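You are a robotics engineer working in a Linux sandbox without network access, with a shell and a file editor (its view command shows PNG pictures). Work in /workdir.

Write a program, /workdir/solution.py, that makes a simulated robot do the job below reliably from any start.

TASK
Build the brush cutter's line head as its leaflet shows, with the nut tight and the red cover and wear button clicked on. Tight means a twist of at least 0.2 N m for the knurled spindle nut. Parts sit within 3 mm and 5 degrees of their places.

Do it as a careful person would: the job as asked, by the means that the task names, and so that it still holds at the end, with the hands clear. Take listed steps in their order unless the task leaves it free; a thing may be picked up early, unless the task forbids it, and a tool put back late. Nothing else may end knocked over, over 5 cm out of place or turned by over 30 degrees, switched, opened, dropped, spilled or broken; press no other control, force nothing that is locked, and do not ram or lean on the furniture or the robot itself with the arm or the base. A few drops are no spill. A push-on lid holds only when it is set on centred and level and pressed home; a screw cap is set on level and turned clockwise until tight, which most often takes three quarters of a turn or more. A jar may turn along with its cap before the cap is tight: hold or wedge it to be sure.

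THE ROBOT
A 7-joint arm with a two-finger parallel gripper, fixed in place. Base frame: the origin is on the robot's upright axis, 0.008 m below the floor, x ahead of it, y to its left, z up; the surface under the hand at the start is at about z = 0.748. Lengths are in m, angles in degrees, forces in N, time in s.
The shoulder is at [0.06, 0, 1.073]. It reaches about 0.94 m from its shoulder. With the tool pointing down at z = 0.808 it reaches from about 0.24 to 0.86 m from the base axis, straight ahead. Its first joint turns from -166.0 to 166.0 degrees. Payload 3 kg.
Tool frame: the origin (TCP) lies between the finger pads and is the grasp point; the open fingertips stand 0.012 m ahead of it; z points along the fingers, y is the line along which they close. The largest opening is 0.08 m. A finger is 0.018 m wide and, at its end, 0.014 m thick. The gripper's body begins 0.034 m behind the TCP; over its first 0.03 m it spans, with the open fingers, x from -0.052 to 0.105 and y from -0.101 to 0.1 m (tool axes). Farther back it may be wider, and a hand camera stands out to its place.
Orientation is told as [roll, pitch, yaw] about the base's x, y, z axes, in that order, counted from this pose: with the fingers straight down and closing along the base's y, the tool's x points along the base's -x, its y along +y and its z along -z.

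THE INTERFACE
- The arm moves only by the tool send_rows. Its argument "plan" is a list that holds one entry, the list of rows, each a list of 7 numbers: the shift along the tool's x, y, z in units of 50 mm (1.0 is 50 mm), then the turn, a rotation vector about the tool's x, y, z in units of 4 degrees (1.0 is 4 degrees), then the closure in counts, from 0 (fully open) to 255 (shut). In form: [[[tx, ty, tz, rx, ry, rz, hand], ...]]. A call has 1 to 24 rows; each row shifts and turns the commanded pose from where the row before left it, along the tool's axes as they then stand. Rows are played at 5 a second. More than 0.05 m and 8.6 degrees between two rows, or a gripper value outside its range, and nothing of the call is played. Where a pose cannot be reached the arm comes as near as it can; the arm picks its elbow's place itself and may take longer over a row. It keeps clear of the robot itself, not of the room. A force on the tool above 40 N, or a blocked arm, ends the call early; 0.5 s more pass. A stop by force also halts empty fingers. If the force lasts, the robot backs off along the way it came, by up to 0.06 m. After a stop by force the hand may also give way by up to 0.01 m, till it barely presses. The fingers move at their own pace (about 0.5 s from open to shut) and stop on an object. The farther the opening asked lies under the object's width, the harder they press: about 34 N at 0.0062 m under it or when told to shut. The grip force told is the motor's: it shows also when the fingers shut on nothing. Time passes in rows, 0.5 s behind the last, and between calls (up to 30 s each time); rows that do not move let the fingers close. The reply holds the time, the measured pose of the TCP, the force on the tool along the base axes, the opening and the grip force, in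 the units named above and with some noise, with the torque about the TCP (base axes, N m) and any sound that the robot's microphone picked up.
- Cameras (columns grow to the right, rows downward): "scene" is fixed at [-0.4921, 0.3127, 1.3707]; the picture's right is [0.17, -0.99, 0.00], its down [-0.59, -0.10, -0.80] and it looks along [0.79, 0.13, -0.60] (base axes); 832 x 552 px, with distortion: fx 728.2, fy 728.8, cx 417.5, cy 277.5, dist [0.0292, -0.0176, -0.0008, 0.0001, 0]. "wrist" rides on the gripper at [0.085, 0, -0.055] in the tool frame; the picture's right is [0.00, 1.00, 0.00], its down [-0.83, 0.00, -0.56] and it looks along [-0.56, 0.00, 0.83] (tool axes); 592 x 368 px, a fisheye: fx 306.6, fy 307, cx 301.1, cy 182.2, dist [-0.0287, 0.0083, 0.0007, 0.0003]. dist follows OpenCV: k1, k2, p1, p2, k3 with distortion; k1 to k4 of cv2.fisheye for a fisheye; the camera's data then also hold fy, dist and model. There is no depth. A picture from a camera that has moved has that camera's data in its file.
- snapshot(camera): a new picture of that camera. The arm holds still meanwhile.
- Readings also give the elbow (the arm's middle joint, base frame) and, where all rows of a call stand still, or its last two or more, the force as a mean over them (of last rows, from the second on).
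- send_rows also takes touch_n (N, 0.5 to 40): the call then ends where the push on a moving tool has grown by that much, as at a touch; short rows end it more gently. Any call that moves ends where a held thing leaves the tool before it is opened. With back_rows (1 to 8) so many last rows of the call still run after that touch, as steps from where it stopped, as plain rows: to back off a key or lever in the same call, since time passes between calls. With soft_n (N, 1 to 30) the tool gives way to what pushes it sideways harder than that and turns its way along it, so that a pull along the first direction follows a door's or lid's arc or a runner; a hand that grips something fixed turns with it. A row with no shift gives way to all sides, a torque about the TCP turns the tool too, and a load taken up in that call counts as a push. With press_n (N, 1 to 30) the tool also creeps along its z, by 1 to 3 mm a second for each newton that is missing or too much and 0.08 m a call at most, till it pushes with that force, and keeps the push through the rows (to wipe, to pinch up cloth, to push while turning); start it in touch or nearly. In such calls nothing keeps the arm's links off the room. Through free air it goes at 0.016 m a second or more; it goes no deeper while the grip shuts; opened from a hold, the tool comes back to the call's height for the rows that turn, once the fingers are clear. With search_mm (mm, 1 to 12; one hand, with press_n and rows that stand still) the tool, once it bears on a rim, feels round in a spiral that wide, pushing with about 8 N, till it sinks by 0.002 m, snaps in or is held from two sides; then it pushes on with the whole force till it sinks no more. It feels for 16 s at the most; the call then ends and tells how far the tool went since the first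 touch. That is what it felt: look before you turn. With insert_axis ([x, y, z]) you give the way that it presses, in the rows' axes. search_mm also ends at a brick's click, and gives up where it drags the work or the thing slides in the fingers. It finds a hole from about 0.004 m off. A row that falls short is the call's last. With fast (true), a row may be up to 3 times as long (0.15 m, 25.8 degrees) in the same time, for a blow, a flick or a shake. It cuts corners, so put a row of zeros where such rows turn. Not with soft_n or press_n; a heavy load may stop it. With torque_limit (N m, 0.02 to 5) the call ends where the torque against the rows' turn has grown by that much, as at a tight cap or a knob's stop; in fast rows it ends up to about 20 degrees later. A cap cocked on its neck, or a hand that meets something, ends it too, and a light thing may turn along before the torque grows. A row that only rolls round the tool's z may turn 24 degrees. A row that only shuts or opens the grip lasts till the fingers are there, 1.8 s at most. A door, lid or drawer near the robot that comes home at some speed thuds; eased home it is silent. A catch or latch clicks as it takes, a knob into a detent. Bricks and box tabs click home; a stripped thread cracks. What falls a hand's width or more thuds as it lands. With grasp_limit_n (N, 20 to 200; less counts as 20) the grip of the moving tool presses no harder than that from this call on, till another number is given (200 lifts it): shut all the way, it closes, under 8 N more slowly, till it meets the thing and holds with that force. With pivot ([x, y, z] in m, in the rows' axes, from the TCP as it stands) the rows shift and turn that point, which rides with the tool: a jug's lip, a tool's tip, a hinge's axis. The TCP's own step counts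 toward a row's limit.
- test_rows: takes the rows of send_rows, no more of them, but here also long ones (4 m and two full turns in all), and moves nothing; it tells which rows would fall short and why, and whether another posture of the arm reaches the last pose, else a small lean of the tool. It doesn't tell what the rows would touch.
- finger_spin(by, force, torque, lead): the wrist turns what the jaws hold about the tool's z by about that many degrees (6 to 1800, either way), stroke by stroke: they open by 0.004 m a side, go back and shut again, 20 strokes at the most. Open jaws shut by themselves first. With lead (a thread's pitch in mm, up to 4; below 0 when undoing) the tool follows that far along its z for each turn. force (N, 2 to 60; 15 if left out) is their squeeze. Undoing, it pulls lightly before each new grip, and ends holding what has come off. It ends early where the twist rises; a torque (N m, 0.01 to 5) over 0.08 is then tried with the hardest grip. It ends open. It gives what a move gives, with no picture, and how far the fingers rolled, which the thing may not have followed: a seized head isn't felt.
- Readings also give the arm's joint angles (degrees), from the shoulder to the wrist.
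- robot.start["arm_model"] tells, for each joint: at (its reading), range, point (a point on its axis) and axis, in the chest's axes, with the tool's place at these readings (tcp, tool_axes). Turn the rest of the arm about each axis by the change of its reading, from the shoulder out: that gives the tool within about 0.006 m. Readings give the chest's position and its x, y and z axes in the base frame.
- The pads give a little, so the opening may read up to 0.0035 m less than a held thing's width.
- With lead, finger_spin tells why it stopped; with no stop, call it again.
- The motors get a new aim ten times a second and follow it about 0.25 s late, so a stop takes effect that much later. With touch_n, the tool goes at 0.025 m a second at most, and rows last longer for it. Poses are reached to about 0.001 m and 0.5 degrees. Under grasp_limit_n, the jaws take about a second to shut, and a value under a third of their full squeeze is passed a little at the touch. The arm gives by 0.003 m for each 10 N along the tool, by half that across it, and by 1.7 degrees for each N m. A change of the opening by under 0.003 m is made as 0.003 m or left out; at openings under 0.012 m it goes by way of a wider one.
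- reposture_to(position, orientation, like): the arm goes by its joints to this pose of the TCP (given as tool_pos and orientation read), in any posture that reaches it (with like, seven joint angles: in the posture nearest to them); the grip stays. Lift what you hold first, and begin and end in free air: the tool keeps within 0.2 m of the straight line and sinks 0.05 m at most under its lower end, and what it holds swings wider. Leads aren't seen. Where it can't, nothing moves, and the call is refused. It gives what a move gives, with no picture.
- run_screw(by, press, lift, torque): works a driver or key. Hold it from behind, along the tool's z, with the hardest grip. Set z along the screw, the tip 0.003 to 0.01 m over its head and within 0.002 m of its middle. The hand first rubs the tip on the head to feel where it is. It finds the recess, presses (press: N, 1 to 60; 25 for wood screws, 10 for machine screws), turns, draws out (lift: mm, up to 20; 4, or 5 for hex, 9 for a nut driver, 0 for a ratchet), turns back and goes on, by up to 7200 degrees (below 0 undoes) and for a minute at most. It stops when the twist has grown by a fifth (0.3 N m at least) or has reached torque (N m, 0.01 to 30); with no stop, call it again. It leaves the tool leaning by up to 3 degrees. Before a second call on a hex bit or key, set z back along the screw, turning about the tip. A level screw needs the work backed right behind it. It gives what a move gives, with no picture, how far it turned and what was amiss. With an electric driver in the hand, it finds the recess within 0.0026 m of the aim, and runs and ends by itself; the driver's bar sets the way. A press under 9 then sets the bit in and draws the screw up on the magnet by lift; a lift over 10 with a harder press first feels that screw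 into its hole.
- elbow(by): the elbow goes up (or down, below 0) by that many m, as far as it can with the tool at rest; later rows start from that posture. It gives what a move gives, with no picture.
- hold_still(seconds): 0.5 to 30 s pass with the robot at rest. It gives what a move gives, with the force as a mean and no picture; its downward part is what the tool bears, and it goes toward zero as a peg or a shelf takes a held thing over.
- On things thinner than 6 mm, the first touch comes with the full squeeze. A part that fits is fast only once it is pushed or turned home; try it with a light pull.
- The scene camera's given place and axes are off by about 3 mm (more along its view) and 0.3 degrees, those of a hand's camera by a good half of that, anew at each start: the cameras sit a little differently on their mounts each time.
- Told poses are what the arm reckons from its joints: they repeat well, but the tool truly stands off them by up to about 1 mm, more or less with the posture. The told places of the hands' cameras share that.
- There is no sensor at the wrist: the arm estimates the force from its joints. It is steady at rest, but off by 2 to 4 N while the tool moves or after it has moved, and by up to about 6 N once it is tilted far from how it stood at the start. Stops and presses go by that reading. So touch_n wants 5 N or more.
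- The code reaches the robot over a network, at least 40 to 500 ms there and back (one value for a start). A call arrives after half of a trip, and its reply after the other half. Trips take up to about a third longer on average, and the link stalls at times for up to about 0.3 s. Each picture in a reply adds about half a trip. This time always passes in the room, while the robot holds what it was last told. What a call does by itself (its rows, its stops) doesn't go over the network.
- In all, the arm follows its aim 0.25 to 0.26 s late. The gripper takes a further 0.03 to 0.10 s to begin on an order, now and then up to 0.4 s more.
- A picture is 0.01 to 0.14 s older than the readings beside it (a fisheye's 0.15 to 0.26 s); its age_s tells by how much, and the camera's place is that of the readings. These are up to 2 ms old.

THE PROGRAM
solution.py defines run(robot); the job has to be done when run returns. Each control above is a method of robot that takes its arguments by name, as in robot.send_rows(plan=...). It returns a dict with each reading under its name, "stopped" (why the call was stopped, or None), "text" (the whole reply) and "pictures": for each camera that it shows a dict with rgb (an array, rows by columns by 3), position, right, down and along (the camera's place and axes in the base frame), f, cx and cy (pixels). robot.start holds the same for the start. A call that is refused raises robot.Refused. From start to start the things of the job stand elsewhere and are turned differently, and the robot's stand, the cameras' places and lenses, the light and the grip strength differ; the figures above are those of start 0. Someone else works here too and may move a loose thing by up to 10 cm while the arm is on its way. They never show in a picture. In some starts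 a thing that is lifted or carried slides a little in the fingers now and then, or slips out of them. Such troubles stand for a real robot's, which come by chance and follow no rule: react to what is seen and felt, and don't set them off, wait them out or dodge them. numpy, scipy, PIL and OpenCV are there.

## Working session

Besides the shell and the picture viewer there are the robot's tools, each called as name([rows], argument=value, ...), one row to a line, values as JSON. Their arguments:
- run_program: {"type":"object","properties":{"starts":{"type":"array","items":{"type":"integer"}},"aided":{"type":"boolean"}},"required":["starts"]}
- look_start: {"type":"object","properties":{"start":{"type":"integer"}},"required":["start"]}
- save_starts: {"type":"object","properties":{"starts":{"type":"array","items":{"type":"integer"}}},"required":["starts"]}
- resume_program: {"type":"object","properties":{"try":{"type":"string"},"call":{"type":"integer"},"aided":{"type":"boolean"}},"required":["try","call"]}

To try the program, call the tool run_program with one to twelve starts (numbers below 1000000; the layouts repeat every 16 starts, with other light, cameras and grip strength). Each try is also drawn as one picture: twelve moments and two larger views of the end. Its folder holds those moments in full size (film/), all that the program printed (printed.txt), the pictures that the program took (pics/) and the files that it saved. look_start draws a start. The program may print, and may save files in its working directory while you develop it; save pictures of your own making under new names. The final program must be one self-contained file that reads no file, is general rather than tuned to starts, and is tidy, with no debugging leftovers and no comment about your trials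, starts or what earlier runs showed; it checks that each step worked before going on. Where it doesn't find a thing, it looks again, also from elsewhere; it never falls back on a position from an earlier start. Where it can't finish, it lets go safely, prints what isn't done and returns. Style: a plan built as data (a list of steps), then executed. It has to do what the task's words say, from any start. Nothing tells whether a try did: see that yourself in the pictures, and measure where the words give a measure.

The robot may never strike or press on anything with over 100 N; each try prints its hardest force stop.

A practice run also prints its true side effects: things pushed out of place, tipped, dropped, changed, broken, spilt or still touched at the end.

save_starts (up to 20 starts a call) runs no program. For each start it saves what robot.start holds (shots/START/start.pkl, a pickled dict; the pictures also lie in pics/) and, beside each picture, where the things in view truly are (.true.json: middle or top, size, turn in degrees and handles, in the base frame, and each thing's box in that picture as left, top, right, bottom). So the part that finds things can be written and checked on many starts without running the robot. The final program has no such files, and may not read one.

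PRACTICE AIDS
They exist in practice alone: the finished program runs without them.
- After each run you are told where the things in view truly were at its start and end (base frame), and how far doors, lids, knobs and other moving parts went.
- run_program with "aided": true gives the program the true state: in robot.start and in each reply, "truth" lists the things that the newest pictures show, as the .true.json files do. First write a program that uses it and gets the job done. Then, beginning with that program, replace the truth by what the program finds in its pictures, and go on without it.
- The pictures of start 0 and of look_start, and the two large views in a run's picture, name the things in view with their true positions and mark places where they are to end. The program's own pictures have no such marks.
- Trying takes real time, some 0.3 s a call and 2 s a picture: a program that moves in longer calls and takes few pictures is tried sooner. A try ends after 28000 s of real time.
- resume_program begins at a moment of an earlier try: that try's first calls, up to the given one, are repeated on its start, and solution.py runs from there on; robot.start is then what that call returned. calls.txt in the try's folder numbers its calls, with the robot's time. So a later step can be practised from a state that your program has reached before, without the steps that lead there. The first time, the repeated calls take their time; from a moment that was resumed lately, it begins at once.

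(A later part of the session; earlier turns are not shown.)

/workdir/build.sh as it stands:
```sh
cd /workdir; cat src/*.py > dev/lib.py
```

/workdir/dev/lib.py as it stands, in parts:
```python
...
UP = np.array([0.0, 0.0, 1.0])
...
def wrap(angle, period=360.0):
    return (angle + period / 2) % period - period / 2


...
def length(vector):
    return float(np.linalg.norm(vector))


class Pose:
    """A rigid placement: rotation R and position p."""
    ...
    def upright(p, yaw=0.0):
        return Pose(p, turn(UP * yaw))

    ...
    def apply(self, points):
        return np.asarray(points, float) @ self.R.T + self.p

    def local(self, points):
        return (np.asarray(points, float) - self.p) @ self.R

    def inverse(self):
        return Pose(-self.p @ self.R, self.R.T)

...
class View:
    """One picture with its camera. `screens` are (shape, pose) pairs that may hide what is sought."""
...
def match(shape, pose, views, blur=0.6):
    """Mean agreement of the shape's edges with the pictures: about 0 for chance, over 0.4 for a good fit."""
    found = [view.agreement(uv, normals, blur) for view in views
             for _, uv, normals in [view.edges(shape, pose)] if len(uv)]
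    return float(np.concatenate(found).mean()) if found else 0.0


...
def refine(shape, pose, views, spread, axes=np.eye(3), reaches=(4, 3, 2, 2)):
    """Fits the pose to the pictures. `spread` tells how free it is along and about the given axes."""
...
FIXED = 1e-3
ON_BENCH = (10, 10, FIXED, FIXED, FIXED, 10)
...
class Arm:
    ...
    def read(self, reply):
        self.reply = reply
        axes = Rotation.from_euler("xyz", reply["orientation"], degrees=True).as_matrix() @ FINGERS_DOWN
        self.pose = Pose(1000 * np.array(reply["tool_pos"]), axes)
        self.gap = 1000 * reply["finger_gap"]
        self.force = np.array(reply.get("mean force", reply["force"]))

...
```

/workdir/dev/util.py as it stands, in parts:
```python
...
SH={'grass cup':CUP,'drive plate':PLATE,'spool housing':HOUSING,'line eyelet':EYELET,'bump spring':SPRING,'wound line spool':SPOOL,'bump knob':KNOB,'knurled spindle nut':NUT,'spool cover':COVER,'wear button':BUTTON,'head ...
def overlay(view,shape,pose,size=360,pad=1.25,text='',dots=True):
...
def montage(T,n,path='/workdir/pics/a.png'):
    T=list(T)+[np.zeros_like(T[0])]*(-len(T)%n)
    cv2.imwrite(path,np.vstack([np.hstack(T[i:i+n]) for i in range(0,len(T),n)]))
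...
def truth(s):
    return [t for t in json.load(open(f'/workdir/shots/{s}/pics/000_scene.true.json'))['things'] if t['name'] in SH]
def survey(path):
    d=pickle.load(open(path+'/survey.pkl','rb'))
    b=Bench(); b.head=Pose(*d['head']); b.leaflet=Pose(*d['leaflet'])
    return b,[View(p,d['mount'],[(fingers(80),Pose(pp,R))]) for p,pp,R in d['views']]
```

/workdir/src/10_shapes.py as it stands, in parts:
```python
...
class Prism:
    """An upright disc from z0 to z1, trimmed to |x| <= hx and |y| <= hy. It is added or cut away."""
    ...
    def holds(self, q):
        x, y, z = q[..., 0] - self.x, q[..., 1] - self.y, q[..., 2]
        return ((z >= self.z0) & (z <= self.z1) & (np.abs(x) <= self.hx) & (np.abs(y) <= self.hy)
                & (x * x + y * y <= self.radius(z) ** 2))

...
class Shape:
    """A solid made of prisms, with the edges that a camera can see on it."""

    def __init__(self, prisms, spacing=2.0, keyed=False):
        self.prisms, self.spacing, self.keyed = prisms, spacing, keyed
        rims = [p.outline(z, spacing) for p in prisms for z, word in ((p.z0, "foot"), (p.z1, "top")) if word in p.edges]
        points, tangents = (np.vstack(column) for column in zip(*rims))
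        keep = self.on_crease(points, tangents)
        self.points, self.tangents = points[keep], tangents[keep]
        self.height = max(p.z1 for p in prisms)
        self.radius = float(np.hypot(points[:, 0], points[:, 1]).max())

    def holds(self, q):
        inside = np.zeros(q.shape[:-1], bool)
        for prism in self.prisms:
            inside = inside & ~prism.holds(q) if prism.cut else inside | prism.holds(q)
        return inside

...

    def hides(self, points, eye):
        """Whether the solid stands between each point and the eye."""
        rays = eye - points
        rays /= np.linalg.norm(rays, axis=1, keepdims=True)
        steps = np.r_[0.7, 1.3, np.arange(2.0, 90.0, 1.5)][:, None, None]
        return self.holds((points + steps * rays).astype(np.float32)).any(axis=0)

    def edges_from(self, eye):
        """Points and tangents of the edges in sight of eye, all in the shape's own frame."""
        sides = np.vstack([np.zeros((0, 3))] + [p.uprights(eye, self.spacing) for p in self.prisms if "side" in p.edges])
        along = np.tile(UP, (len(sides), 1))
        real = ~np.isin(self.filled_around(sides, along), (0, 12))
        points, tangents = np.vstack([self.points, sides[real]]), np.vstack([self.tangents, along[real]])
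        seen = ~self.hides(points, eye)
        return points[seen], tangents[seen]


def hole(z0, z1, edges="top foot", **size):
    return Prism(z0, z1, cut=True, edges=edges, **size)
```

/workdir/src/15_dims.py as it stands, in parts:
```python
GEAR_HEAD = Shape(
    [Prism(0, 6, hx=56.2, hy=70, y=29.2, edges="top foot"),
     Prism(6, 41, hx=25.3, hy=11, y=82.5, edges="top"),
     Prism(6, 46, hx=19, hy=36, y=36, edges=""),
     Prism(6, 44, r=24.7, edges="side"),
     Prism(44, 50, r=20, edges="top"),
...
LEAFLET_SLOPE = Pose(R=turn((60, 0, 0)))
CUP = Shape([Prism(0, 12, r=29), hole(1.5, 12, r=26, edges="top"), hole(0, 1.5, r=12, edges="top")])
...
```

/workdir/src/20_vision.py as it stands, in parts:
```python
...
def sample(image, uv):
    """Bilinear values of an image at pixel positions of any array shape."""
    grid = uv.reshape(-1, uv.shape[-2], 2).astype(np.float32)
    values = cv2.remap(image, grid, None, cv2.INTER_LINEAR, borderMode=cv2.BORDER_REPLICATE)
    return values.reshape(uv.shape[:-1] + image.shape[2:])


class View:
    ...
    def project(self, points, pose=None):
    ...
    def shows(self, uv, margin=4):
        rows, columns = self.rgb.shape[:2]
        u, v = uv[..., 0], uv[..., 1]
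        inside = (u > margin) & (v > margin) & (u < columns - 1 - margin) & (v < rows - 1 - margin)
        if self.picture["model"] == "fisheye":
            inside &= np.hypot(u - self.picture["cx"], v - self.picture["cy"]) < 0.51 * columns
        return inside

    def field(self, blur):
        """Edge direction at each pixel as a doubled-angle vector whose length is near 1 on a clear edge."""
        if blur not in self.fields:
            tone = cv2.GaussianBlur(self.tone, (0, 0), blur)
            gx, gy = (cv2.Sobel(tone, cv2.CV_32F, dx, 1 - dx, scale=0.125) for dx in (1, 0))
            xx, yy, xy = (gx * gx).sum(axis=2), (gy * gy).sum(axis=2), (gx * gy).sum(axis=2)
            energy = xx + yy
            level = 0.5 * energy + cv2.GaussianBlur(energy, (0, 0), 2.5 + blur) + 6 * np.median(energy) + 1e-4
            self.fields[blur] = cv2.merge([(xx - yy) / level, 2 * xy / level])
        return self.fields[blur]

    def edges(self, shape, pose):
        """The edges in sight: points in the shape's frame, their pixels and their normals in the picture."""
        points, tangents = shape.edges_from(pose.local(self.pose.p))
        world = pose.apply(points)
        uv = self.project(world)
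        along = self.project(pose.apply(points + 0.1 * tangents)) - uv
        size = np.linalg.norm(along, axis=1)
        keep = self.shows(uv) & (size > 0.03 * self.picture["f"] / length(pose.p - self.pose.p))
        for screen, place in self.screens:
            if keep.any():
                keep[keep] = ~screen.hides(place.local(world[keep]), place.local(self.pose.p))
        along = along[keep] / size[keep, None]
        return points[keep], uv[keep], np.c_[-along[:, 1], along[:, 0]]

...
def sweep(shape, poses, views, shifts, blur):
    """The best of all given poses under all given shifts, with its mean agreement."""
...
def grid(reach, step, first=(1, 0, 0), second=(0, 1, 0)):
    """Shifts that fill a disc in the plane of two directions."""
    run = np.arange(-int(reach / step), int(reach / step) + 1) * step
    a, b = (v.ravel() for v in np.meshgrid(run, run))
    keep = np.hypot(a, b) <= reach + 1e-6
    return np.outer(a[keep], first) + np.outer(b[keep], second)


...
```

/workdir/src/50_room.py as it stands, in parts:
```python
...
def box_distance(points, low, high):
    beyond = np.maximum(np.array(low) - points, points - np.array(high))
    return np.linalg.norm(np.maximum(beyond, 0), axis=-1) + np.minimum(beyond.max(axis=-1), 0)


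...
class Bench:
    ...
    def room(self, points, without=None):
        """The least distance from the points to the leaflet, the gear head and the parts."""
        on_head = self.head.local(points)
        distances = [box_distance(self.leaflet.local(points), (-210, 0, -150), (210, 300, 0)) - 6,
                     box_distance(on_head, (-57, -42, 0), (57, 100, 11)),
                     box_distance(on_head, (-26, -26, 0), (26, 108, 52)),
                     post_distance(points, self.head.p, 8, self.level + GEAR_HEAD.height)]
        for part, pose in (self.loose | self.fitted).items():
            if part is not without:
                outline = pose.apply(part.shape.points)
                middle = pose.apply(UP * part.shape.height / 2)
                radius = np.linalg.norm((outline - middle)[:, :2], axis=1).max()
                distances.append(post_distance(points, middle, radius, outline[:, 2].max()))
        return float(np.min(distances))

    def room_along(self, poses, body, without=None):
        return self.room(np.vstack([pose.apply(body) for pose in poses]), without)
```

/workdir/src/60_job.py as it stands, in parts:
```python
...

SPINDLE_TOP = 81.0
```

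```bash
cd /workdir; python3 - <<'EOF'
s=open('src/10_shapes.py').read()
s=s.replace('''    def __init__(self, prisms, spacing=2.0, keyed=False):''','''    def __init__(self, prisms, spacing=2.0, keyed=False, marks=()):''')
s=s.replace('''        self.points, self.tangents = points[keep], tangents[keep]
''','''        self.points, self.tangents = (np.vstack(column) for column in zip((points[keep], tangents[keep]), *marks))
''')
s+='''def bore_mark(x, z, r):
    """Points and tangents of a circle on the face at x."""
    a = np.radians(np.arange(0, 360, 10))
    return np.c_[np.full(len(a), x), r * np.cos(a), z + r * np.sin(a)], np.c_[0 * a, -np.sin(a), np.cos(a)]


'''
open('src/10_shapes.py','w').write(s)
EOF
cat > dev/t7.py <<'EOF'
from util import *
L=pickle.load(open('runs/003_start0/log.pkl','rb'))
T={t['name']:t for t in reversed(truth(0))}
V={}; m=np.array([-1.3,2.6,-2.5,0.05,0.08,0])
for t,r in L: V.setdefault(t,[]).append(View(r['pictures']['wrist'],m))
def opt(name,make,d,views=None):
    t=T[name]; vs=views or V[name]
    def poses(d):
        s=make(d); p=refine(s,Pose.upright([*np.array(t['centre'][:2])*1000,748.1],t['yaw']),vs,ON_BENCH)
        return [refine(s,p,[v],(.3,.3,FIXED,FIXED,FIXED,FIXED),reaches=(2,2)) for v in vs]
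    for st in (.6,.4,.3,.2,.1):
        P=poses(d)
        def sc(d):
            s=make(d); return np.mean([match(s,p,[v],.4) for p,v in zip(P,vs)])
        best=sc(d)
        for k in d:
            for sg in (1,-1):
                for _ in range(2):
                    e=dict(d); e[k]+=sg*st; s=sc(e)
                    if s>best: best,d=s,e
                    else: break
    print(name,round(best,2),{k:round(v,2) for k,v in d.items()},P[0].yaw)
    return [overlay(v,make(d),p,280) for p,v in zip(P,vs)]
def eyelet(d): return Shape([Prism(0,d['cz'],hx=d['i']+.1,hy=d['cy'],edges='top')]+[Prism(0,d['z'],hx=(d['o']-d['i'])/2,hy=d['y'],x=x*(d['o']+d['i'])/2) for x in (-1,1)],1.0,True,[bore_mark(x*d['o'],d['bz'],d['br']) for x in (-1,1)])
O=opt('line eyelet',eyelet,dict(cz=18,i=2.4,o=4.8,cy=5.5,z=19,y=8.5,bz=9.5,br=2.7))
opt('bump spring',lambda d:Shape([Prism(d['z0'],d['z'],r=d['r']),hole(0,d['z'],r=d['i'],edges='top')],1.2),dict(z0=0,z=20.5,r=10.6,i=8.7))
opt('knurled spindle nut',lambda d:Shape([Prism(0,d['z'],r=d['r']),Prism(d['z'],d['z2'],r=d['i'])],1.2),dict(z=16,r=12.7,z2=21.5,i=7.3))
opt('bump knob',lambda d:Shape([Prism(0,d['z'],r=d['r']),Prism(d['z'],d['z2'],r=d['r2']),Prism(d['z2'],28,r=d['r2'],taper=d['t'],edges='top'),hole(d['z3'],28,r=d['i'])]),dict(z=2,r=25,z2=26,r2=21.8,t=2,z3=22,i=9.5))
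opt('wound line spool',lambda d:Shape([Prism(0,d['z'],r=d['r']),Prism(d['z'],d['z2'],r=d['r2']),Prism(d['z2'],d['z3'],r=d['r']),Prism(d['z3'],d['z4'],r=d['r3']),hole(0,d['z4'],r=d['i'],edges='top')]),dict(z=2,r=32,z2=26,r2=29.7,z3=28,r3=18,z4=38,i=14))
O+=opt('spool cover',lambda d:Shape([Prism(0,d['z'],r=42,edges=''),Prism(d['z'],d['z2'],r=d['r']),Prism(d['z2'],d['z3'],r=d['r2']),hole(0,d['z3'],r=d['i'],edges='top')]),dict(z=5,z2=8,r=50,r2=27,z3=20,i=23))[-1:]
O+=opt('wear button',lambda d:Shape([Prism(0,d['z'],r=8.5,edges=''),Prism(d['z'],d['z2'],r=d['r']),Prism(d['z2'],15,r=d['r'],taper=d['t'],edges='top')],1.2),dict(z=6,z2=12,r=17,t=3),V['wear button'][-1:])
opt('drive plate',lambda d:Shape([Prism(0,d['z'],r=d['r']),hole(0,d['z'],r=d['i'],hy=d['h'],edges='top')],1.2),dict(z=12,r=22,i=7.7,h=5.6))
opt('grass cup',lambda d:Shape([Prism(0,d['z'],r=d['r']),hole(d['f'],d['z'],r=d['i'],edges='top'),hole(0,d['f'],r=d['h'],edges='top')]),dict(z=12,r=29,i=26,f=1.5,h=12))
opt('spool housing',lambda d:Shape([Prism(0,d['z'],r=d['r'],hx=d['x']),hole(d['f'],d['z'],r=d['i'],hx=d['ix']),hole(0,d['f'],r=d['h'],hy=d['hy'])]+[hole(d['s'],d['z'],hx=(d['x']-d['ix'])/2+.01,hy=d['sy'],x=x*(d['x']+d['ix'])/2,edges='top foot side') for x in (-1,1)]),dict(z=36,r=49,x=46,f=3.5,i=46,ix=43,h=7.5,hy=5.5,s=18,sy=6))
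montage(O,6)
EOF
sh build.sh; python3 dev/t7.py
```

```text
line eyelet 0.56 {'cz': 19.0, 'i': 2.5, 'o': 4.9, 'cy': 5.5, 'z': 19, 'y': 8.3, 'bz': 9.5, 'br': 2.7} 93.09019113379676
bump spring 0.59 {'z0': 2.2, 'z': 19.9, 'r': 10.5, 'i': 8.5} -50.944447235968745
knurled spindle nut 0.83 {'z': 15.5, 'r': 12.5, 'z2': 20.3, 'i': 7.1} -153.01060676359194
bump knob 0.78 {'z': 2.7, 'r': 25.1, 'z2': 26.3, 'r2': 21.4, 't': 1.7, 'z3': 21.5, 'i': 9.3} 105.05269259076361
wound line spool 0.78 {'z': 2.2, 'r': 32.5, 'z2': 25.3, 'r2': 29.5, 'z3': 27.7, 'r3': 18.2, 'z4': 37.4, 'i': 13.8} -176.82691629224553
spool cover 0.84 {'z': 5.7, 'z2': 7.4, 'r': 50.6, 'r2': 26.0, 'z3': 19.5, 'i': 22.0} -30.850592430138892
wear button 0.77 {'z': 6, 'z2': 11.3, 'r': 17, 't': 3.6} -59.016302108195376
drive plate 1.02 {'z': 11.4, 'r': 22.1, 'i': 7.4, 'h': 5.5} 66.58090127997306
grass cup 0.72 {'z': 11.7, 'r': 29.1, 'i': 26.2, 'f': 2.4, 'h': 12.2} 16.961386890356156
spool housing 0.85 {'z': 36, 'r': 49.1, 'x': 45.9, 'f': 3.8, 'i': 45.7, 'ix': 42.8, 'h': 7.6, 'hy': 5.9, 's': 16.2, 'sy': 6.3} 132.04041421577693
```

View /workdir/pics/a.png

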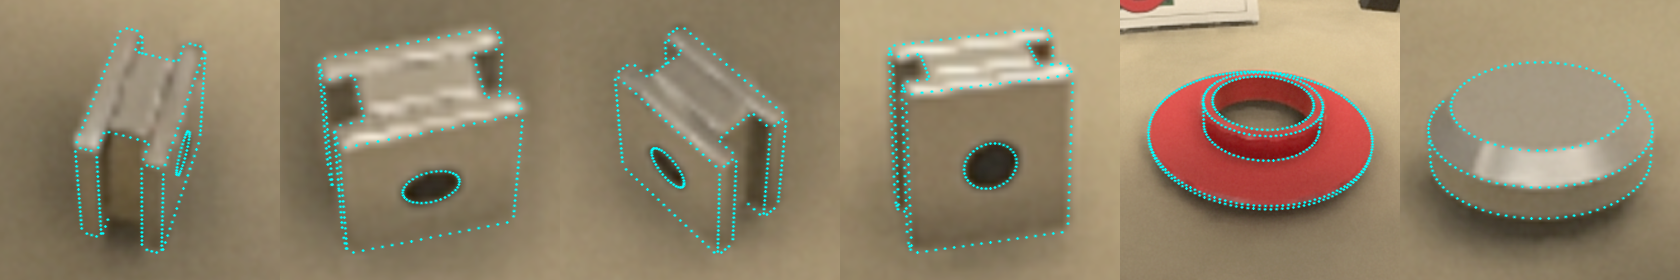

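```bash
cd /workdir; python3 - <<'EOF'
s=open('src/15_dims.py').read()
s=s[:s.index('CUP = ')]+'''CUP = Shape([Prism(0, 11.7, r=29.1), hole(2.2, 11.7, r=26.2, edges="top"), hole(0, 2.2, r=12.2, edges="top")])
PLATE = Shape([Prism(0, 11.6, r=22), hole(0, 11.6, r=7.5, hy=5.5, edges="top")], spacing=1.0, keyed=True)
HOUSING = Shape(
    [Prism(0, 36, r=49.1, hx=46), hole(3.8, 36, r=45.8, hx=42.9), hole(0, 3.8, r=7.6, hy=5.7)]
    + [hole(16.5, 36, hx=1.6, hy=6.2, x=x, edges="top foot side") for x in (-44.5, 44.5)],
    keyed=True)
NUT = Shape([Prism(0, 15.7, r=12.6), Prism(15.7, 21, r=7.2)], spacing=1.2)
EYELET = Shape(
    [Prism(0, 19, hx=2.6, hy=5.5, edges="top")] + [Prism(0, 19, hx=1.2, hy=8.4, x=x) for x in (-3.7, 3.7)],
    spacing=1.0, keyed=True, marks=[bore_mark(x, 9.5, 2.7) for x in (-4.9, 4.9)])
SPRING = Shape([Prism(1, 20.2, r=10.5), hole(0, 20.2, r=8.5, edges="top")], spacing=1.2)
SPOOL = Shape([Prism(0, 2.2, r=32.3), Prism(2.2, 25.5, r=29.6), Prism(25.5, 27.8, r=32.3), Prism(27.8, 37.5, r=18.1),
               hole(0, 37.5, r=13.8, edges="top")])
KNOB = Shape([Prism(0, 2.7, r=25.1), Prism(2.7, 26.3, r=21.5), Prism(26.3, 28, r=21.5, taper=1.7, edges="top"),
              hole(21.5, 28, r=9.3)])
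COVER = Shape([Prism(0, 5.3, r=42, edges=""), Prism(5.3, 7.7, r=50.3), Prism(7.7, 19.6, r=26.3),
               hole(0, 19.6, r=22.3, edges="top")])
BUTTON = Shape([Prism(0, 6, r=8.5, edges=""), Prism(6, 11.5, r=17), Prism(11.5, 15, r=17, taper=3.5, edges="top")],
               spacing=1.2)
SPINDLE_TOP = 81.0

# Colours against the bench top, as the lowest and highest lightness, warmth and greenness.
STEEL = ((-0.8, -0.4, -0.15), (0.9, 0.12, 0.08))
WHITE = ((-0.1, -0.4, -0.15), (0.9, 0.1, 0.08))
BLACK = ((-2.5, -0.6, -0.2), (-0.3, -0.05, 0.05))
BRASS = ((-1.0, 0.25, 0.03), (0.6, 1.3, 0.4))
YELLOW = ((-0.8, 0.5, 0.12), (0.4, 2.5, 1.0))
RED = ((-1.0, 0.3, -1.5), (0.2, 2.0, -0.3))


@dataclass(frozen=True, eq=False)
class Part:
    """A loose part: the fingers take it where it is `width` wide, with their tips `tips` above its foot."""
    name: str
    shape: Shape
    colour: tuple
    width: float
    tips: float
    least_match: float = 0.4


GRASS_CUP = Part("grass cup", CUP, STEEL, width=58, tips=2)
DRIVE_PLATE = Part("drive plate", PLATE, BRASS, width=44, tips=4, least_match=0.5)
SPOOL_HOUSING = Part("spool housing", HOUSING, BLACK, width=4, tips=16)
SPINDLE_NUT = Part("spindle nut", NUT, BLACK, width=25.5, tips=3.5)
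FIRST_EYELET = Part("first eyelet", EYELET, STEEL, width=10, tips=6, least_match=0.22)
SECOND_EYELET = Part("second eyelet", EYELET, STEEL, width=10, tips=6, least_match=0.22)
BUMP_SPRING = Part("bump spring", SPRING, STEEL, width=22, tips=7, least_match=0.3)
LINE_SPOOL = Part("line spool", SPOOL, WHITE, width=36, tips=29.5)
BUMP_KNOB = Part("bump knob", KNOB, YELLOW, width=43, tips=12)
SPOOL_COVER = Part("spool cover", COVER, RED, width=53, tips=9.5)
WEAR_BUTTON = Part("wear button", BUTTON, STEEL, width=34, tips=4, least_match=0.35)
PLAINEST_FIRST = (SPOOL_COVER, SPOOL_HOUSING, LINE_SPOOL, BUMP_KNOB, DRIVE_PLATE, GRASS_CUP, SPINDLE_NUT,
                  WEAR_BUTTON, BUMP_SPRING, FIRST_EYELET, SECOND_EYELET)


'''
open('src/15_dims.py','w').write(s)
s=open('src/60_job.py').read().replace('SPINDLE_TOP = 81.0\n','')
open('src/60_job.py','w').write(s)
s=open('src/20_vision.py').read()
s=s.replace('''        for screen, place in self.screens:
            if keep.any():
                keep[keep] = ~screen.hides(place.local(world[keep]), place.local(self.pose.p))
''','''        keep[keep] = self.unscreened(world[keep])
''')
s=s.replace('''    def field(self''','''    def unscreened(self, points):
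        free = np.ones(len(points), bool)
        for screen, place in self.screens:
            free &= ~screen.hides(place.local(points), place.local(self.pose.p))
        return free

    def sees(self, points):
        return self.shows(self.project(points), 10) & self.unscreened(points)

    def busyness(self):
        """From 0 on the plain bench top to 1 on sharp detail."""
        energy = sum((cv2.Sobel(self.tone, cv2.CV_32F, dx, 1 - dx, ksize=5, scale=1 / 128) ** 2).sum(axis=2) for dx in (0, 1))
        return energy / (energy + 12 * np.median(energy) + 2e-4)

    def colour_of(self, middle, radius):
        """Colour of a thing against the bench top round it."""
        a = np.radians(np.arange(0, 360, 6))
        around = sample(self.tone, self.project(middle + (radius + 25) * np.c_[np.cos(a), np.sin(a), 0 * a]))
        lighter = around[around[:, 0] >= np.percentile(around[:, 0], 30)]
        return np.median(sample(self.tone, self.project(middle + grid(0.8 * radius, radius / 8))), axis=0) - np.median(lighter, axis=0)

    def field(self''')
open('src/20_vision.py','w').write(s)
s=open('src/10_shapes.py').read()
a=s.index('    def hides('); b=s.index('    def edges_from')
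s=s[:a]+'''    def hides(self, points, eye):
        """Whether the solid stands between each point and the eye."""
        rays = eye - points + 1e-9
        rays /= np.linalg.norm(rays, axis=1, keepdims=True)
        bounds = (self.bounds[:, None] - points) / rays
        enter, leave = np.maximum(bounds.min(axis=0).max(axis=1), 0.7), bounds.max(axis=0).min(axis=1)
        hidden = enter < leave
        steps = np.linspace(enter[hidden], leave[hidden], 40)[..., None]
        hidden[hidden] = self.holds((points[hidden] + steps * rays[hidden]).astype(np.float32)).any(axis=0)
        return hidden

'''+s[b:]
s=s.replace('''        self.height = max''','''        self.bounds = np.array([points.min(axis=0), points.max(axis=0)])
        self.height = max''')
open('src/10_shapes.py','w').write(s)
EOF
cat >> src/30_find.py <<'EOF'
def nearest_views(views, point, count=2):
    """The closest views that have the point in plain sight."""
    around = point + grid(10, 10)
    return sorted((v for v in views if v.sees(around).all()), key=lambda v: length(v.pose.p - point))[:count]


class Chart:
    """A map of the bench top, made from some views, that tells where there is any detail."""
    CELL = 3.0

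    def __init__(self, views, frame, low, high):
        self.views = views
        x, y = np.meshgrid(*(np.arange(a, b, self.CELL) for a, b in zip(low, high)))
        self.places = frame.apply(np.stack([x, y, 0 * x], axis=-1))
        points = self.places + 12 * UP
        total, weights = np.zeros(x.shape), np.full(x.shape, 1e-3)
        for view in views:
            weight = view.sees(points.reshape(-1, 3)).reshape(x.shape) * (300 / np.linalg.norm(points - view.pose.p, axis=2)) ** 4
            total, weights = total + weight * sample(view.busyness(), view.project(points)), weights + weight
        self.detail = (total / weights).astype(np.float32)

    def spots(self, radius):
        """Places where something of about that radius stands out, the likeliest first."""
        size = radius / self.CELL
        contrast = cv2.GaussianBlur(self.detail, (0, 0), 0.7 * size) - 0.7 * cv2.GaussianBlur(self.detail, (0, 0), 1.6 * size)
        peaks = (contrast == ndimage.maximum_filter(contrast, int(size) + 2)) & (contrast > 0.04)
        return self.places[peaks][np.argsort(-contrast[peaks])]


def fit_standing(shape, place, views, reach):
    """Fits an upright shape within reach of a place on the bench."""
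    pixel = length(views[0].pose.p - place) / views[0].picture["f"]
    yaws = range(0, 180, 15) if shape.keyed else (0,)
    rough = yaws if shape is EYELET else (0,)
    pose = sweep(shape, [Pose.upright(place, yaw) for yaw in rough], views, grid(reach, max(1.3 * pixel, reach / 25)), 1.0)[1]
    pose = sweep(shape, [Pose.upright(pose.p, yaw) for yaw in yaws], views, grid(3 * pixel, 0.6 * pixel), 0.6)[1]
    return refine(shape, pose, views, ON_BENCH, reaches=(3, 2, 2, 2))


def has_colour(part, pose, view):
    colour = view.colour_of(pose.apply(0.6 * part.shape.height * UP), part.shape.radius)
    return bool(np.all((colour > part.colour[0]) & (colour < part.colour[1])))


def find_standing(part, chart, is_free):
    """Fits of the upright part at the chart's free spots, as (match, pose), the best first."""
    fits, radius = [], part.shape.radius
    for place in [spot for spot in chart.spots(radius) if is_free(spot, 0)][:30]:
        views = nearest_views(chart.views, place + 10 * UP)
        if views:
            pose = fit_standing(part.shape, place, views, 0.9 * radius)
            if is_free(pose.p, 0.7 * radius) and has_colour(part, pose, views[0]):
                fits.append((match(part.shape, pose, views), pose))
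    return sorted(fits, key=lambda fit: -fit[0])


EOF
cat >> src/50_room.py <<'EOF'
EOF
python3 - <<'EOF'
s=open('/workdir/src/50_room.py').read()
s=s.replace('''    def room_along(''','''    def is_free(self, place, radius):
        """Whether a thing of that radius could stand at the place."""
        return self.room(place[None] + 3 * UP) > radius - 2

    def room_along(''')
s=s.replace('''        distances = [box_distance(self.leaflet.local(points), (-210, 0, -150), (210, 300, 0)) - 6,
''','''        stand = self.leaflet @ LEAFLET_SLOPE.inverse()
        distances = [np.maximum(box_distance(stand.local(points), (-210, 0, -50), (210, 195, 262)), self.leaflet.local(points)[:, 2]) - 5,
''')
open('/workdir/src/50_room.py','w').write(s)
EOF
cat > dev/t8.py <<'EOF'
from util import *
for path in sys.argv[1:]:
    s=int(path.split('start')[1]); b,V=survey(path); t0=time.time()
    for v in V: v.screens.append((GEAR_HEAD,b.head))
    ch=Chart(V,b.head,(-430,-330),(430,360)); print(path,'%.1f'%(time.time()-t0))
    T=truth(s)
    for part in PLAINEST_FIRST:
        f=find_standing(part,ch,b.is_free)
        if not f: print('  NONE',part.name); continue
        b.loose[part]=p=f[0][1]
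        e,t=min(((length(np.array(t['centre'][:2])*1000-p.p[:2]),t) for t in T if SH[t['name']] is part.shape),key=lambda x:x[0])
        print('  %-14s %.2f err %.1f yaw %.0f others'%(part.name,f[0][0],e,wrap(p.yaw-t['yaw'],180)*part.shape.keyed),np.array([a for a,q in f if length(q.p-p.p)>10][:3]))
    print('%.1f'%(time.time()-t0))
EOF
sh build.sh; python3 dev/t8.py runs/006*
```

```text
runs/006_start0 0.6
  spool cover    0.84 err 0.4 yaw 0 others []
  spool housing  0.78 err 1.5 yaw 0 others []
  line spool     0.67 err 1.4 yaw -0 others [0.07 0.07 0.07]
  bump knob      0.82 err 0.8 yaw 0 others [0.29]
  drive plate    0.93 err 1.5 yaw 3 others []
  grass cup      0.66 err 1.6 yaw -0 others [0.27 0.15 0.15]
  spindle nut    0.77 err 0.2 yaw -0 others [0.34 0.29 0.15]
  wear button    0.64 err 0.7 yaw 0 others [0.27 0.23 0.23]
  bump spring    0.57 err 0.4 yaw 0 others [0.32 0.27 0.17]
  first eyelet   0.41 err 1.4 yaw -1 others [0.33 0.27 0.27]
  second eyelet  0.33 err 0.3 yaw -1 others [0.27 0.27 0.27]
20.0
runs/006_start10 0.6
  spool cover    0.80 err 1.3 yaw -0 others []
  spool housing  0.70 err 0.4 yaw 0 others []
  line spool     0.63 err 0.7 yaw -0 others [0.28 0.13 0.13]
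  bump knob      0.78 err 1.2 yaw -0 others [0.28]
  drive plate    0.87 err 1.6 yaw -8 others []
  grass cup      0.69 err 1.4 yaw -0 others [0.38 0.21 0.13]
  spindle nut    0.73 err 0.1 yaw 0 others [0.31 0.12 0.12]
  wear button    0.55 err 1.3 yaw 0 others [0.26 0.24 0.23]
  bump spring    0.40 err 0.7 yaw 0 others [0.25 0.23 0.15]
  first eyelet   0.52 err 703.7 yaw 40 others [0.36 0.33 0.3 ]
  second eyelet  0.36 err 288.7 yaw 43 others [0.33 0.3  0.28]
19.9
runs/006_start3 0.6
  spool cover    0.81 err 0.7 yaw 0 others []
  spool housing  0.72 err 1.1 yaw -1 others [0.05]
  line spool     0.57 err 1.2 yaw -0 others [0.14 0.07 0.06]
  bump knob      0.78 err 0.2 yaw 0 others [0.31]
  drive plate    0.92 err 0.5 yaw -9 others []
  grass cup      0.67 err 0.9 yaw -0 others [0.29 0.16 0.14]
  spindle nut    0.68 err 0.2 yaw 0 others [0.28 0.12 0.09]
  wear button    0.55 err 0.6 yaw 0 others [0.27 0.23 0.22]
  bump spring    0.47 err 0.4 yaw -0 others [0.44 0.24 0.17]
  first eyelet   0.46 err 0.8 yaw -0 others [0.31 0.29 0.21]
  second eyelet  0.36 err 421.4 yaw 30 others [0.31 0.29 0.21]
19.7
runs/006_start30 0.5
  spool cover    0.84 err 1.0 yaw -0 others []
  spool housing  0.69 err 1.3 yaw 8 others []
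  line spool     0.62 err 0.4 yaw 0 others [0.14 0.13 0.11]
  bump knob      0.79 err 0.9 yaw -0 others [0.31]
  drive plate    0.87 err 0.4 yaw -2 others []
  grass cup      0.65 err 0.8 yaw -0 others [0.34 0.16 0.16]
  spindle nut    0.72 err 0.6 yaw 0 others [0.34 0.09 0.01]
  wear button    0.50 err 0.6 yaw -0 others [0.28 0.28 0.27]
  bump spring    0.51 err 0.4 yaw 0 others [0.43 0.18 0.15]
  first eyelet   0.38 err 1.0 yaw 0 others [0.34 0.3  0.25]
  second eyelet  0.34 err 243.8 yaw -31 others [0.3  0.25 0.23]
18.3
```

```bash
cd /workdir && ls && ls src dev && wc -l src/* && cat build.sh mk.sh && cat src/00_head.py src/10_shapes.py src/15_dims.py
```

```text
__pycache__
build.sh
dev
mk.sh
pics
runs
shots
solution.py
src
start0
dev:
lib.py
spy.py
t1.py
t2.py
t3.py
t4.py
t5.py
t6.py
t7.py
t8.py
util.py
x1.py
x2.py
x3.py
x4.py
xlib.py

src:
00_head.py
10_shapes.py
15_dims.py
20_vision.py
30_find.py
40_arm.py
50_room.py
60_job.py
   80 src/00_head.py
  116 src/10_shapes.py
   69 src/15_dims.py
  187 src/20_vision.py
  102 src/30_find.py
  143 src/40_arm.py
   49 src/50_room.py
  117 src/60_job.py
  863 total
cd /workdir; cat src/*.py > dev/lib.py
cd /workdir; cat src/*.py > dev/lib.py; cat dev/lib.py dev/spy.py "$@" > solution.py; python3 -m py_compile solution.py
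"""Builds the brush cutter's line head on its gear head, in the leaflet's order.

Lengths are in mm and angles in degrees; the robot's metres are converted at the interface.
"""
from dataclasses import dataclass

import cv2
import numpy as np
from scipy import ndimage
from scipy.optimize import linear_sum_assignment
from scipy.spatial.transform import Rotation

UP = np.array([0.0, 0.0, 1.0])


class Trouble(Exception):
    """A step did not go as it should."""


def turn(vector):
    """Rotation matrix of a rotation vector given in degrees."""
    return cv2.Rodrigues(np.radians(np.asarray(vector, float)))[0]


def turn_of(matrix):
    """Rotation vector, in degrees, of a rotation matrix."""
    return Rotation.from_matrix(matrix).as_rotvec(degrees=True)


def wrap(angle, period=360.0):
    return (angle + period / 2) % period - period / 2


def heading(vector):
    return float(np.degrees(np.arctan2(vector[1], vector[0])))


def length(vector):
    return float(np.linalg.norm(vector))


class Pose:
    """A rigid placement: rotation R and position p."""

    def __init__(self, p=(0, 0, 0), R=None):
        self.p = np.array(p, float)
        self.R = np.eye(3) if R is None else np.array(R, float)

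    @staticmethod
    def upright(p, yaw=0.0):
        return Pose(p, turn(UP * yaw))

    def __matmul__(self, other):
        return Pose(self.apply(other.p), self.R @ other.R)

    def apply(self, points):
        return np.asarray(points, float) @ self.R.T + self.p

    def local(self, points):
        return (np.asarray(points, float) - self.p) @ self.R

    def inverse(self):
        return Pose(-self.p @ self.R, self.R.T)

    def shifted(self, shift):
        return Pose(self.p + shift, self.R)

    def nudged(self, step):
        """Shifted by step[:3] and turned about its own origin by step[3:], both in the outer axes."""
        return Pose(self.p + step[:3], turn(step[3:]) @ self.R)

    @property
    def yaw(self):
        return heading(self.R[:, 0])

    @property
    def tilt(self):
        return float(np.degrees(np.arccos(np.clip(self.R[2, 2], -1, 1))))


# ---------------------------------------------------------------- shapes

@dataclass
class Prism:
    """An upright disc from z0 to z1, trimmed to |x| <= hx and |y| <= hy. It is added or cut away."""
    z0: float
    z1: float
    r: float = 999.0
    hx: float = 999.0
    hy: float = 999.0
    x: float = 0.0
    y: float = 0.0
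    taper: float = 0.0
    cut: bool = False
    edges: str = "top foot side"

    def radius(self, z):
        return self.r - self.taper * (z - self.z0) / (self.z1 - self.z0)

    def holds(self, q):
        x, y, z = q[..., 0] - self.x, q[..., 1] - self.y, q[..., 2]
        return ((z >= self.z0) & (z <= self.z1) & (np.abs(x) <= self.hx) & (np.abs(y) <= self.hy)
                & (x * x + y * y <= self.radius(z) ** 2))

    def outline(self, z, spacing):
        """Points and tangents of the cross section at height z."""
        r = self.radius(z)
        a = np.linspace(0, 2 * np.pi, 4 * int(max(4, np.pi * r / 2 / spacing)), endpoint=False)
        points, tangents = [np.c_[r * np.cos(a), r * np.sin(a)]], [np.c_[-np.sin(a), np.cos(a)]]
        for across, along, axis in ((self.hx, self.hy, np.array([0.0, 1.0])), (self.hy, self.hx, np.array([1.0, 0.0]))):
            if across < r:
                reach = min(along, np.sqrt(r * r - across * across)) - 0.6
                run = np.linspace(-reach, reach, int(2 * reach / spacing) + 2)
                for side in (-across, across):
                    points.append(run[:, None] * axis + side * axis[::-1])
                    tangents.append(np.tile(axis, (len(run), 1)))
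        points, tangents = np.vstack(points), np.vstack(tangents)
        keep = (np.abs(points) <= (self.hx, self.hy)).all(axis=1)
        count = keep.sum()
        return np.c_[points[keep] + (self.x, self.y), np.full(count, z)], np.c_[tangents[keep], np.zeros(count)]

    def uprights(self, eye, spacing):
        """Points on the upright edges seen from eye: a box's corners or a cylinder's flanks."""
        if self.r > np.hypot(self.hx, self.hy):
            feet = np.array([(sx * self.hx, sy * self.hy) for sx in (-1, 1) for sy in (-1, 1)])
        else:
            sight = eye[:2] - (self.x, self.y)
            if self.taper or length(sight) < 1.1 * self.r:
                return np.zeros((0, 3))
            a = np.arctan2(sight[1], sight[0]) + np.arccos(self.r / length(sight)) * np.array([-1, 1])
            feet = self.r * np.c_[np.cos(a), np.sin(a)]
            feet = feet[(np.abs(feet) <= (self.hx, self.hy)).all(axis=1)]
        heights = np.arange(self.z0 + 1, self.z1 - 0.9, spacing)
        return np.array([(x + self.x, y + self.y, z) for x, y in feet for z in heights]).reshape(-1, 3)


class Shape:
    """A solid made of prisms, with the edges that a camera can see on it."""

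    def __init__(self, prisms, spacing=2.0, keyed=False, marks=()):
        self.prisms, self.spacing, self.keyed = prisms, spacing, keyed
        rims = [p.outline(z, spacing) for p in prisms for z, word in ((p.z0, "foot"), (p.z1, "top")) if word in p.edges]
        points, tangents = (np.vstack(column) for column in zip(*rims))
        keep = self.on_crease(points, tangents)
        self.points, self.tangents = (np.vstack(column) for column in zip((points[keep], tangents[keep]), *marks))
        self.bounds = np.array([points.min(axis=0), points.max(axis=0)])
        self.height = max(p.z1 for p in prisms)
        self.radius = float(np.hypot(points[:, 0], points[:, 1]).max())

    def holds(self, q):
        inside = np.zeros(q.shape[:-1], bool)
        for prism in self.prisms:
            inside = inside & ~prism.holds(q) if prism.cut else inside | prism.holds(q)
        return inside

    def filled_around(self, points, tangents):
        """How many of twelve probes round each edge point lie in the solid."""
        first = np.cross(tangents, (0.0, 0.001, 1.0))
        first /= np.linalg.norm(first, axis=1, keepdims=True)
        a = np.radians(np.arange(15, 360, 30))[:, None, None]
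        return self.holds(points + 0.3 * (np.cos(a) * first + np.sin(a) * np.cross(tangents, first))).sum(axis=0)

    def on_crease(self, points, tangents):
        return ~np.isin(self.filled_around(points, tangents), (0, 6, 12))

    def hides(self, points, eye):
        """Whether the solid stands between each point and the eye."""
        rays = eye - points + 1e-9
        rays /= np.linalg.norm(rays, axis=1, keepdims=True)
        bounds = (self.bounds[:, None] - points) / rays
        enter, leave = np.maximum(bounds.min(axis=0).max(axis=1), 0.7), bounds.max(axis=0).min(axis=1)
        hidden = enter < leave
        steps = np.linspace(enter[hidden], leave[hidden], 40)[..., None]
        hidden[hidden] = self.holds((points[hidden] + steps * rays[hidden]).astype(np.float32)).any(axis=0)
        return hidden

    def edges_from(self, eye):
        """Points and tangents of the edges in sight of eye, all in the shape's own frame."""
        sides = np.vstack([np.zeros((0, 3))] + [p.uprights(eye, self.spacing) for p in self.prisms if "side" in p.edges])
        along = np.tile(UP, (len(sides), 1))
        real = ~np.isin(self.filled_around(sides, along), (0, 12))
        points, tangents = np.vstack([self.points, sides[real]]), np.vstack([self.tangents, along[real]])
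        seen = ~self.hides(points, eye)
        return points[seen], tangents[seen]


def hole(z0, z1, edges="top foot", **size):
    return Prism(z0, z1, cut=True, edges=edges, **size)


def bore_mark(x, z, r):
    """Points and tangents of a circle on the face at x."""
    a = np.radians(np.arange(0, 360, 10))
    return np.c_[np.full(len(a), x), r * np.cos(a), z + r * np.sin(a)], np.c_[0 * a, -np.sin(a), np.cos(a)]


GEAR_HEAD = Shape(
    [Prism(0, 6, hx=56.2, hy=70, y=29.2, edges="top foot"),
     Prism(6, 41, hx=25.3, hy=11, y=82.5, edges="top"),
     Prism(6, 46, hx=19, hy=36, y=36, edges=""),
     Prism(6, 44, r=24.7, edges="side"),
     Prism(44, 50, r=20, edges="top"),
     Prism(50, 53, r=10.2, edges="top"),
     Prism(53, 69, r=6.8, hy=5),
     Prism(69, 80.4, r=3.8, edges="top side")]
    + [Prism(6, 10.8, r=4.6, x=x, y=y, edges="top") for x in (-45.2, 45.2) for y in (-30.5, 88)],
    keyed=True)
LEAFLET = Shape([Prism(-2, 0, hx=210, hy=149, y=149, edges="top")], spacing=8, keyed=True)
LEAFLET_SLOPE = Pose(R=turn((60, 0, 0)))
CUP = Shape([Prism(0, 11.7, r=29.1), hole(2.2, 11.7, r=26.2, edges="top"), hole(0, 2.2, r=12.2, edges="top")])
PLATE = Shape([Prism(0, 11.6, r=22), hole(0, 11.6, r=7.5, hy=5.5, edges="top")], spacing=1.0, keyed=True)
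HOUSING = Shape(
    [Prism(0, 36, r=49.1, hx=46), hole(3.8, 36, r=45.8, hx=42.9), hole(0, 3.8, r=7.6, hy=5.7)]
    + [hole(16.5, 36, hx=1.6, hy=6.2, x=x, edges="top foot side") for x in (-44.5, 44.5)],
    keyed=True)
NUT = Shape([Prism(0, 15.7, r=12.6), Prism(15.7, 21, r=7.2)], spacing=1.2)
EYELET = Shape(
    [Prism(0, 19, hx=2.6, hy=5.5, edges="top")] + [Prism(0, 19, hx=1.2, hy=8.4, x=x) for x in (-3.7, 3.7)],
    spacing=1.0, keyed=True, marks=[bore_mark(x, 9.5, 2.7) for x in (-4.9, 4.9)])
SPRING = Shape([Prism(1, 20.2, r=10.5), hole(0, 20.2, r=8.5, edges="top")], spacing=1.2)
SPOOL = Shape([Prism(0, 2.2, r=32.3), Prism(2.2, 25.5, r=29.6), Prism(25.5, 27.8, r=32.3), Prism(27.8, 37.5, r=18.1),
               hole(0, 37.5, r=13.8, edges="top")])
KNOB = Shape([Prism(0, 2.7, r=25.1), Prism(2.7, 26.3, r=21.5), Prism(26.3, 28, r=21.5, taper=1.7, edges="top"),
              hole(21.5, 28, r=9.3)])
COVER = Shape([Prism(0, 5.3, r=42, edges=""), Prism(5.3, 7.7, r=50.3), Prism(7.7, 19.6, r=26.3),
               hole(0, 19.6, r=22.3, edges="top")])
BUTTON = Shape([Prism(0, 6, r=8.5, edges=""), Prism(6, 11.5, r=17), Prism(11.5, 15, r=17, taper=3.5, edges="top")],
               spacing=1.2)
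SPINDLE_TOP = 81.0

# Colours against the bench top, as the lowest and highest lightness, warmth and greenness.
STEEL = ((-0.8, -0.4, -0.15), (0.9, 0.12, 0.08))
WHITE = ((-0.1, -0.4, -0.15), (0.9, 0.1, 0.08))
BLACK = ((-2.5, -0.6, -0.2), (-0.3, -0.05, 0.05))
BRASS = ((-1.0, 0.25, 0.03), (0.6, 1.3, 0.4))
YELLOW = ((-0.8, 0.5, 0.12), (0.4, 2.5, 1.0))
RED = ((-1.0, 0.3, -1.5), (0.2, 2.0, -0.3))


@dataclass(frozen=True, eq=False)
class Part:
    """A loose part: the fingers take it where it is `width` wide, with their tips `tips` above its foot."""
    name: str
    shape: Shape
    colour: tuple
    width: float
    tips: float
    least_match: float = 0.4


GRASS_CUP = Part("grass cup", CUP, STEEL, width=58, tips=2)
DRIVE_PLATE = Part("drive plate", PLATE, BRASS, width=44, tips=4, least_match=0.5)
SPOOL_HOUSING = Part("spool housing", HOUSING, BLACK, width=4, tips=16)
SPINDLE_NUT = Part("spindle nut", NUT, BLACK, width=25.5, tips=3.5)
FIRST_EYELET = Part("first eyelet", EYELET, STEEL, width=10, tips=6, least_match=0.22)
SECOND_EYELET = Part("second eyelet", EYELET, STEEL, width=10, tips=6, least_match=0.22)
BUMP_SPRING = Part("bump spring", SPRING, STEEL, width=22, tips=7, least_match=0.3)
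LINE_SPOOL = Part("line spool", SPOOL, WHITE, width=36, tips=29.5)
BUMP_KNOB = Part("bump knob", KNOB, YELLOW, width=43, tips=12)
SPOOL_COVER = Part("spool cover", COVER, RED, width=53, tips=9.5)
WEAR_BUTTON = Part("wear button", BUTTON, STEEL, width=34, tips=4, least_match=0.35)
PLAINEST_FIRST = (SPOOL_COVER, SPOOL_HOUSING, LINE_SPOOL, BUMP_KNOB, DRIVE_PLATE, GRASS_CUP, SPINDLE_NUT,
                  WEAR_BUTTON, BUMP_SPRING, FIRST_EYELET, SECOND_EYELET)
```

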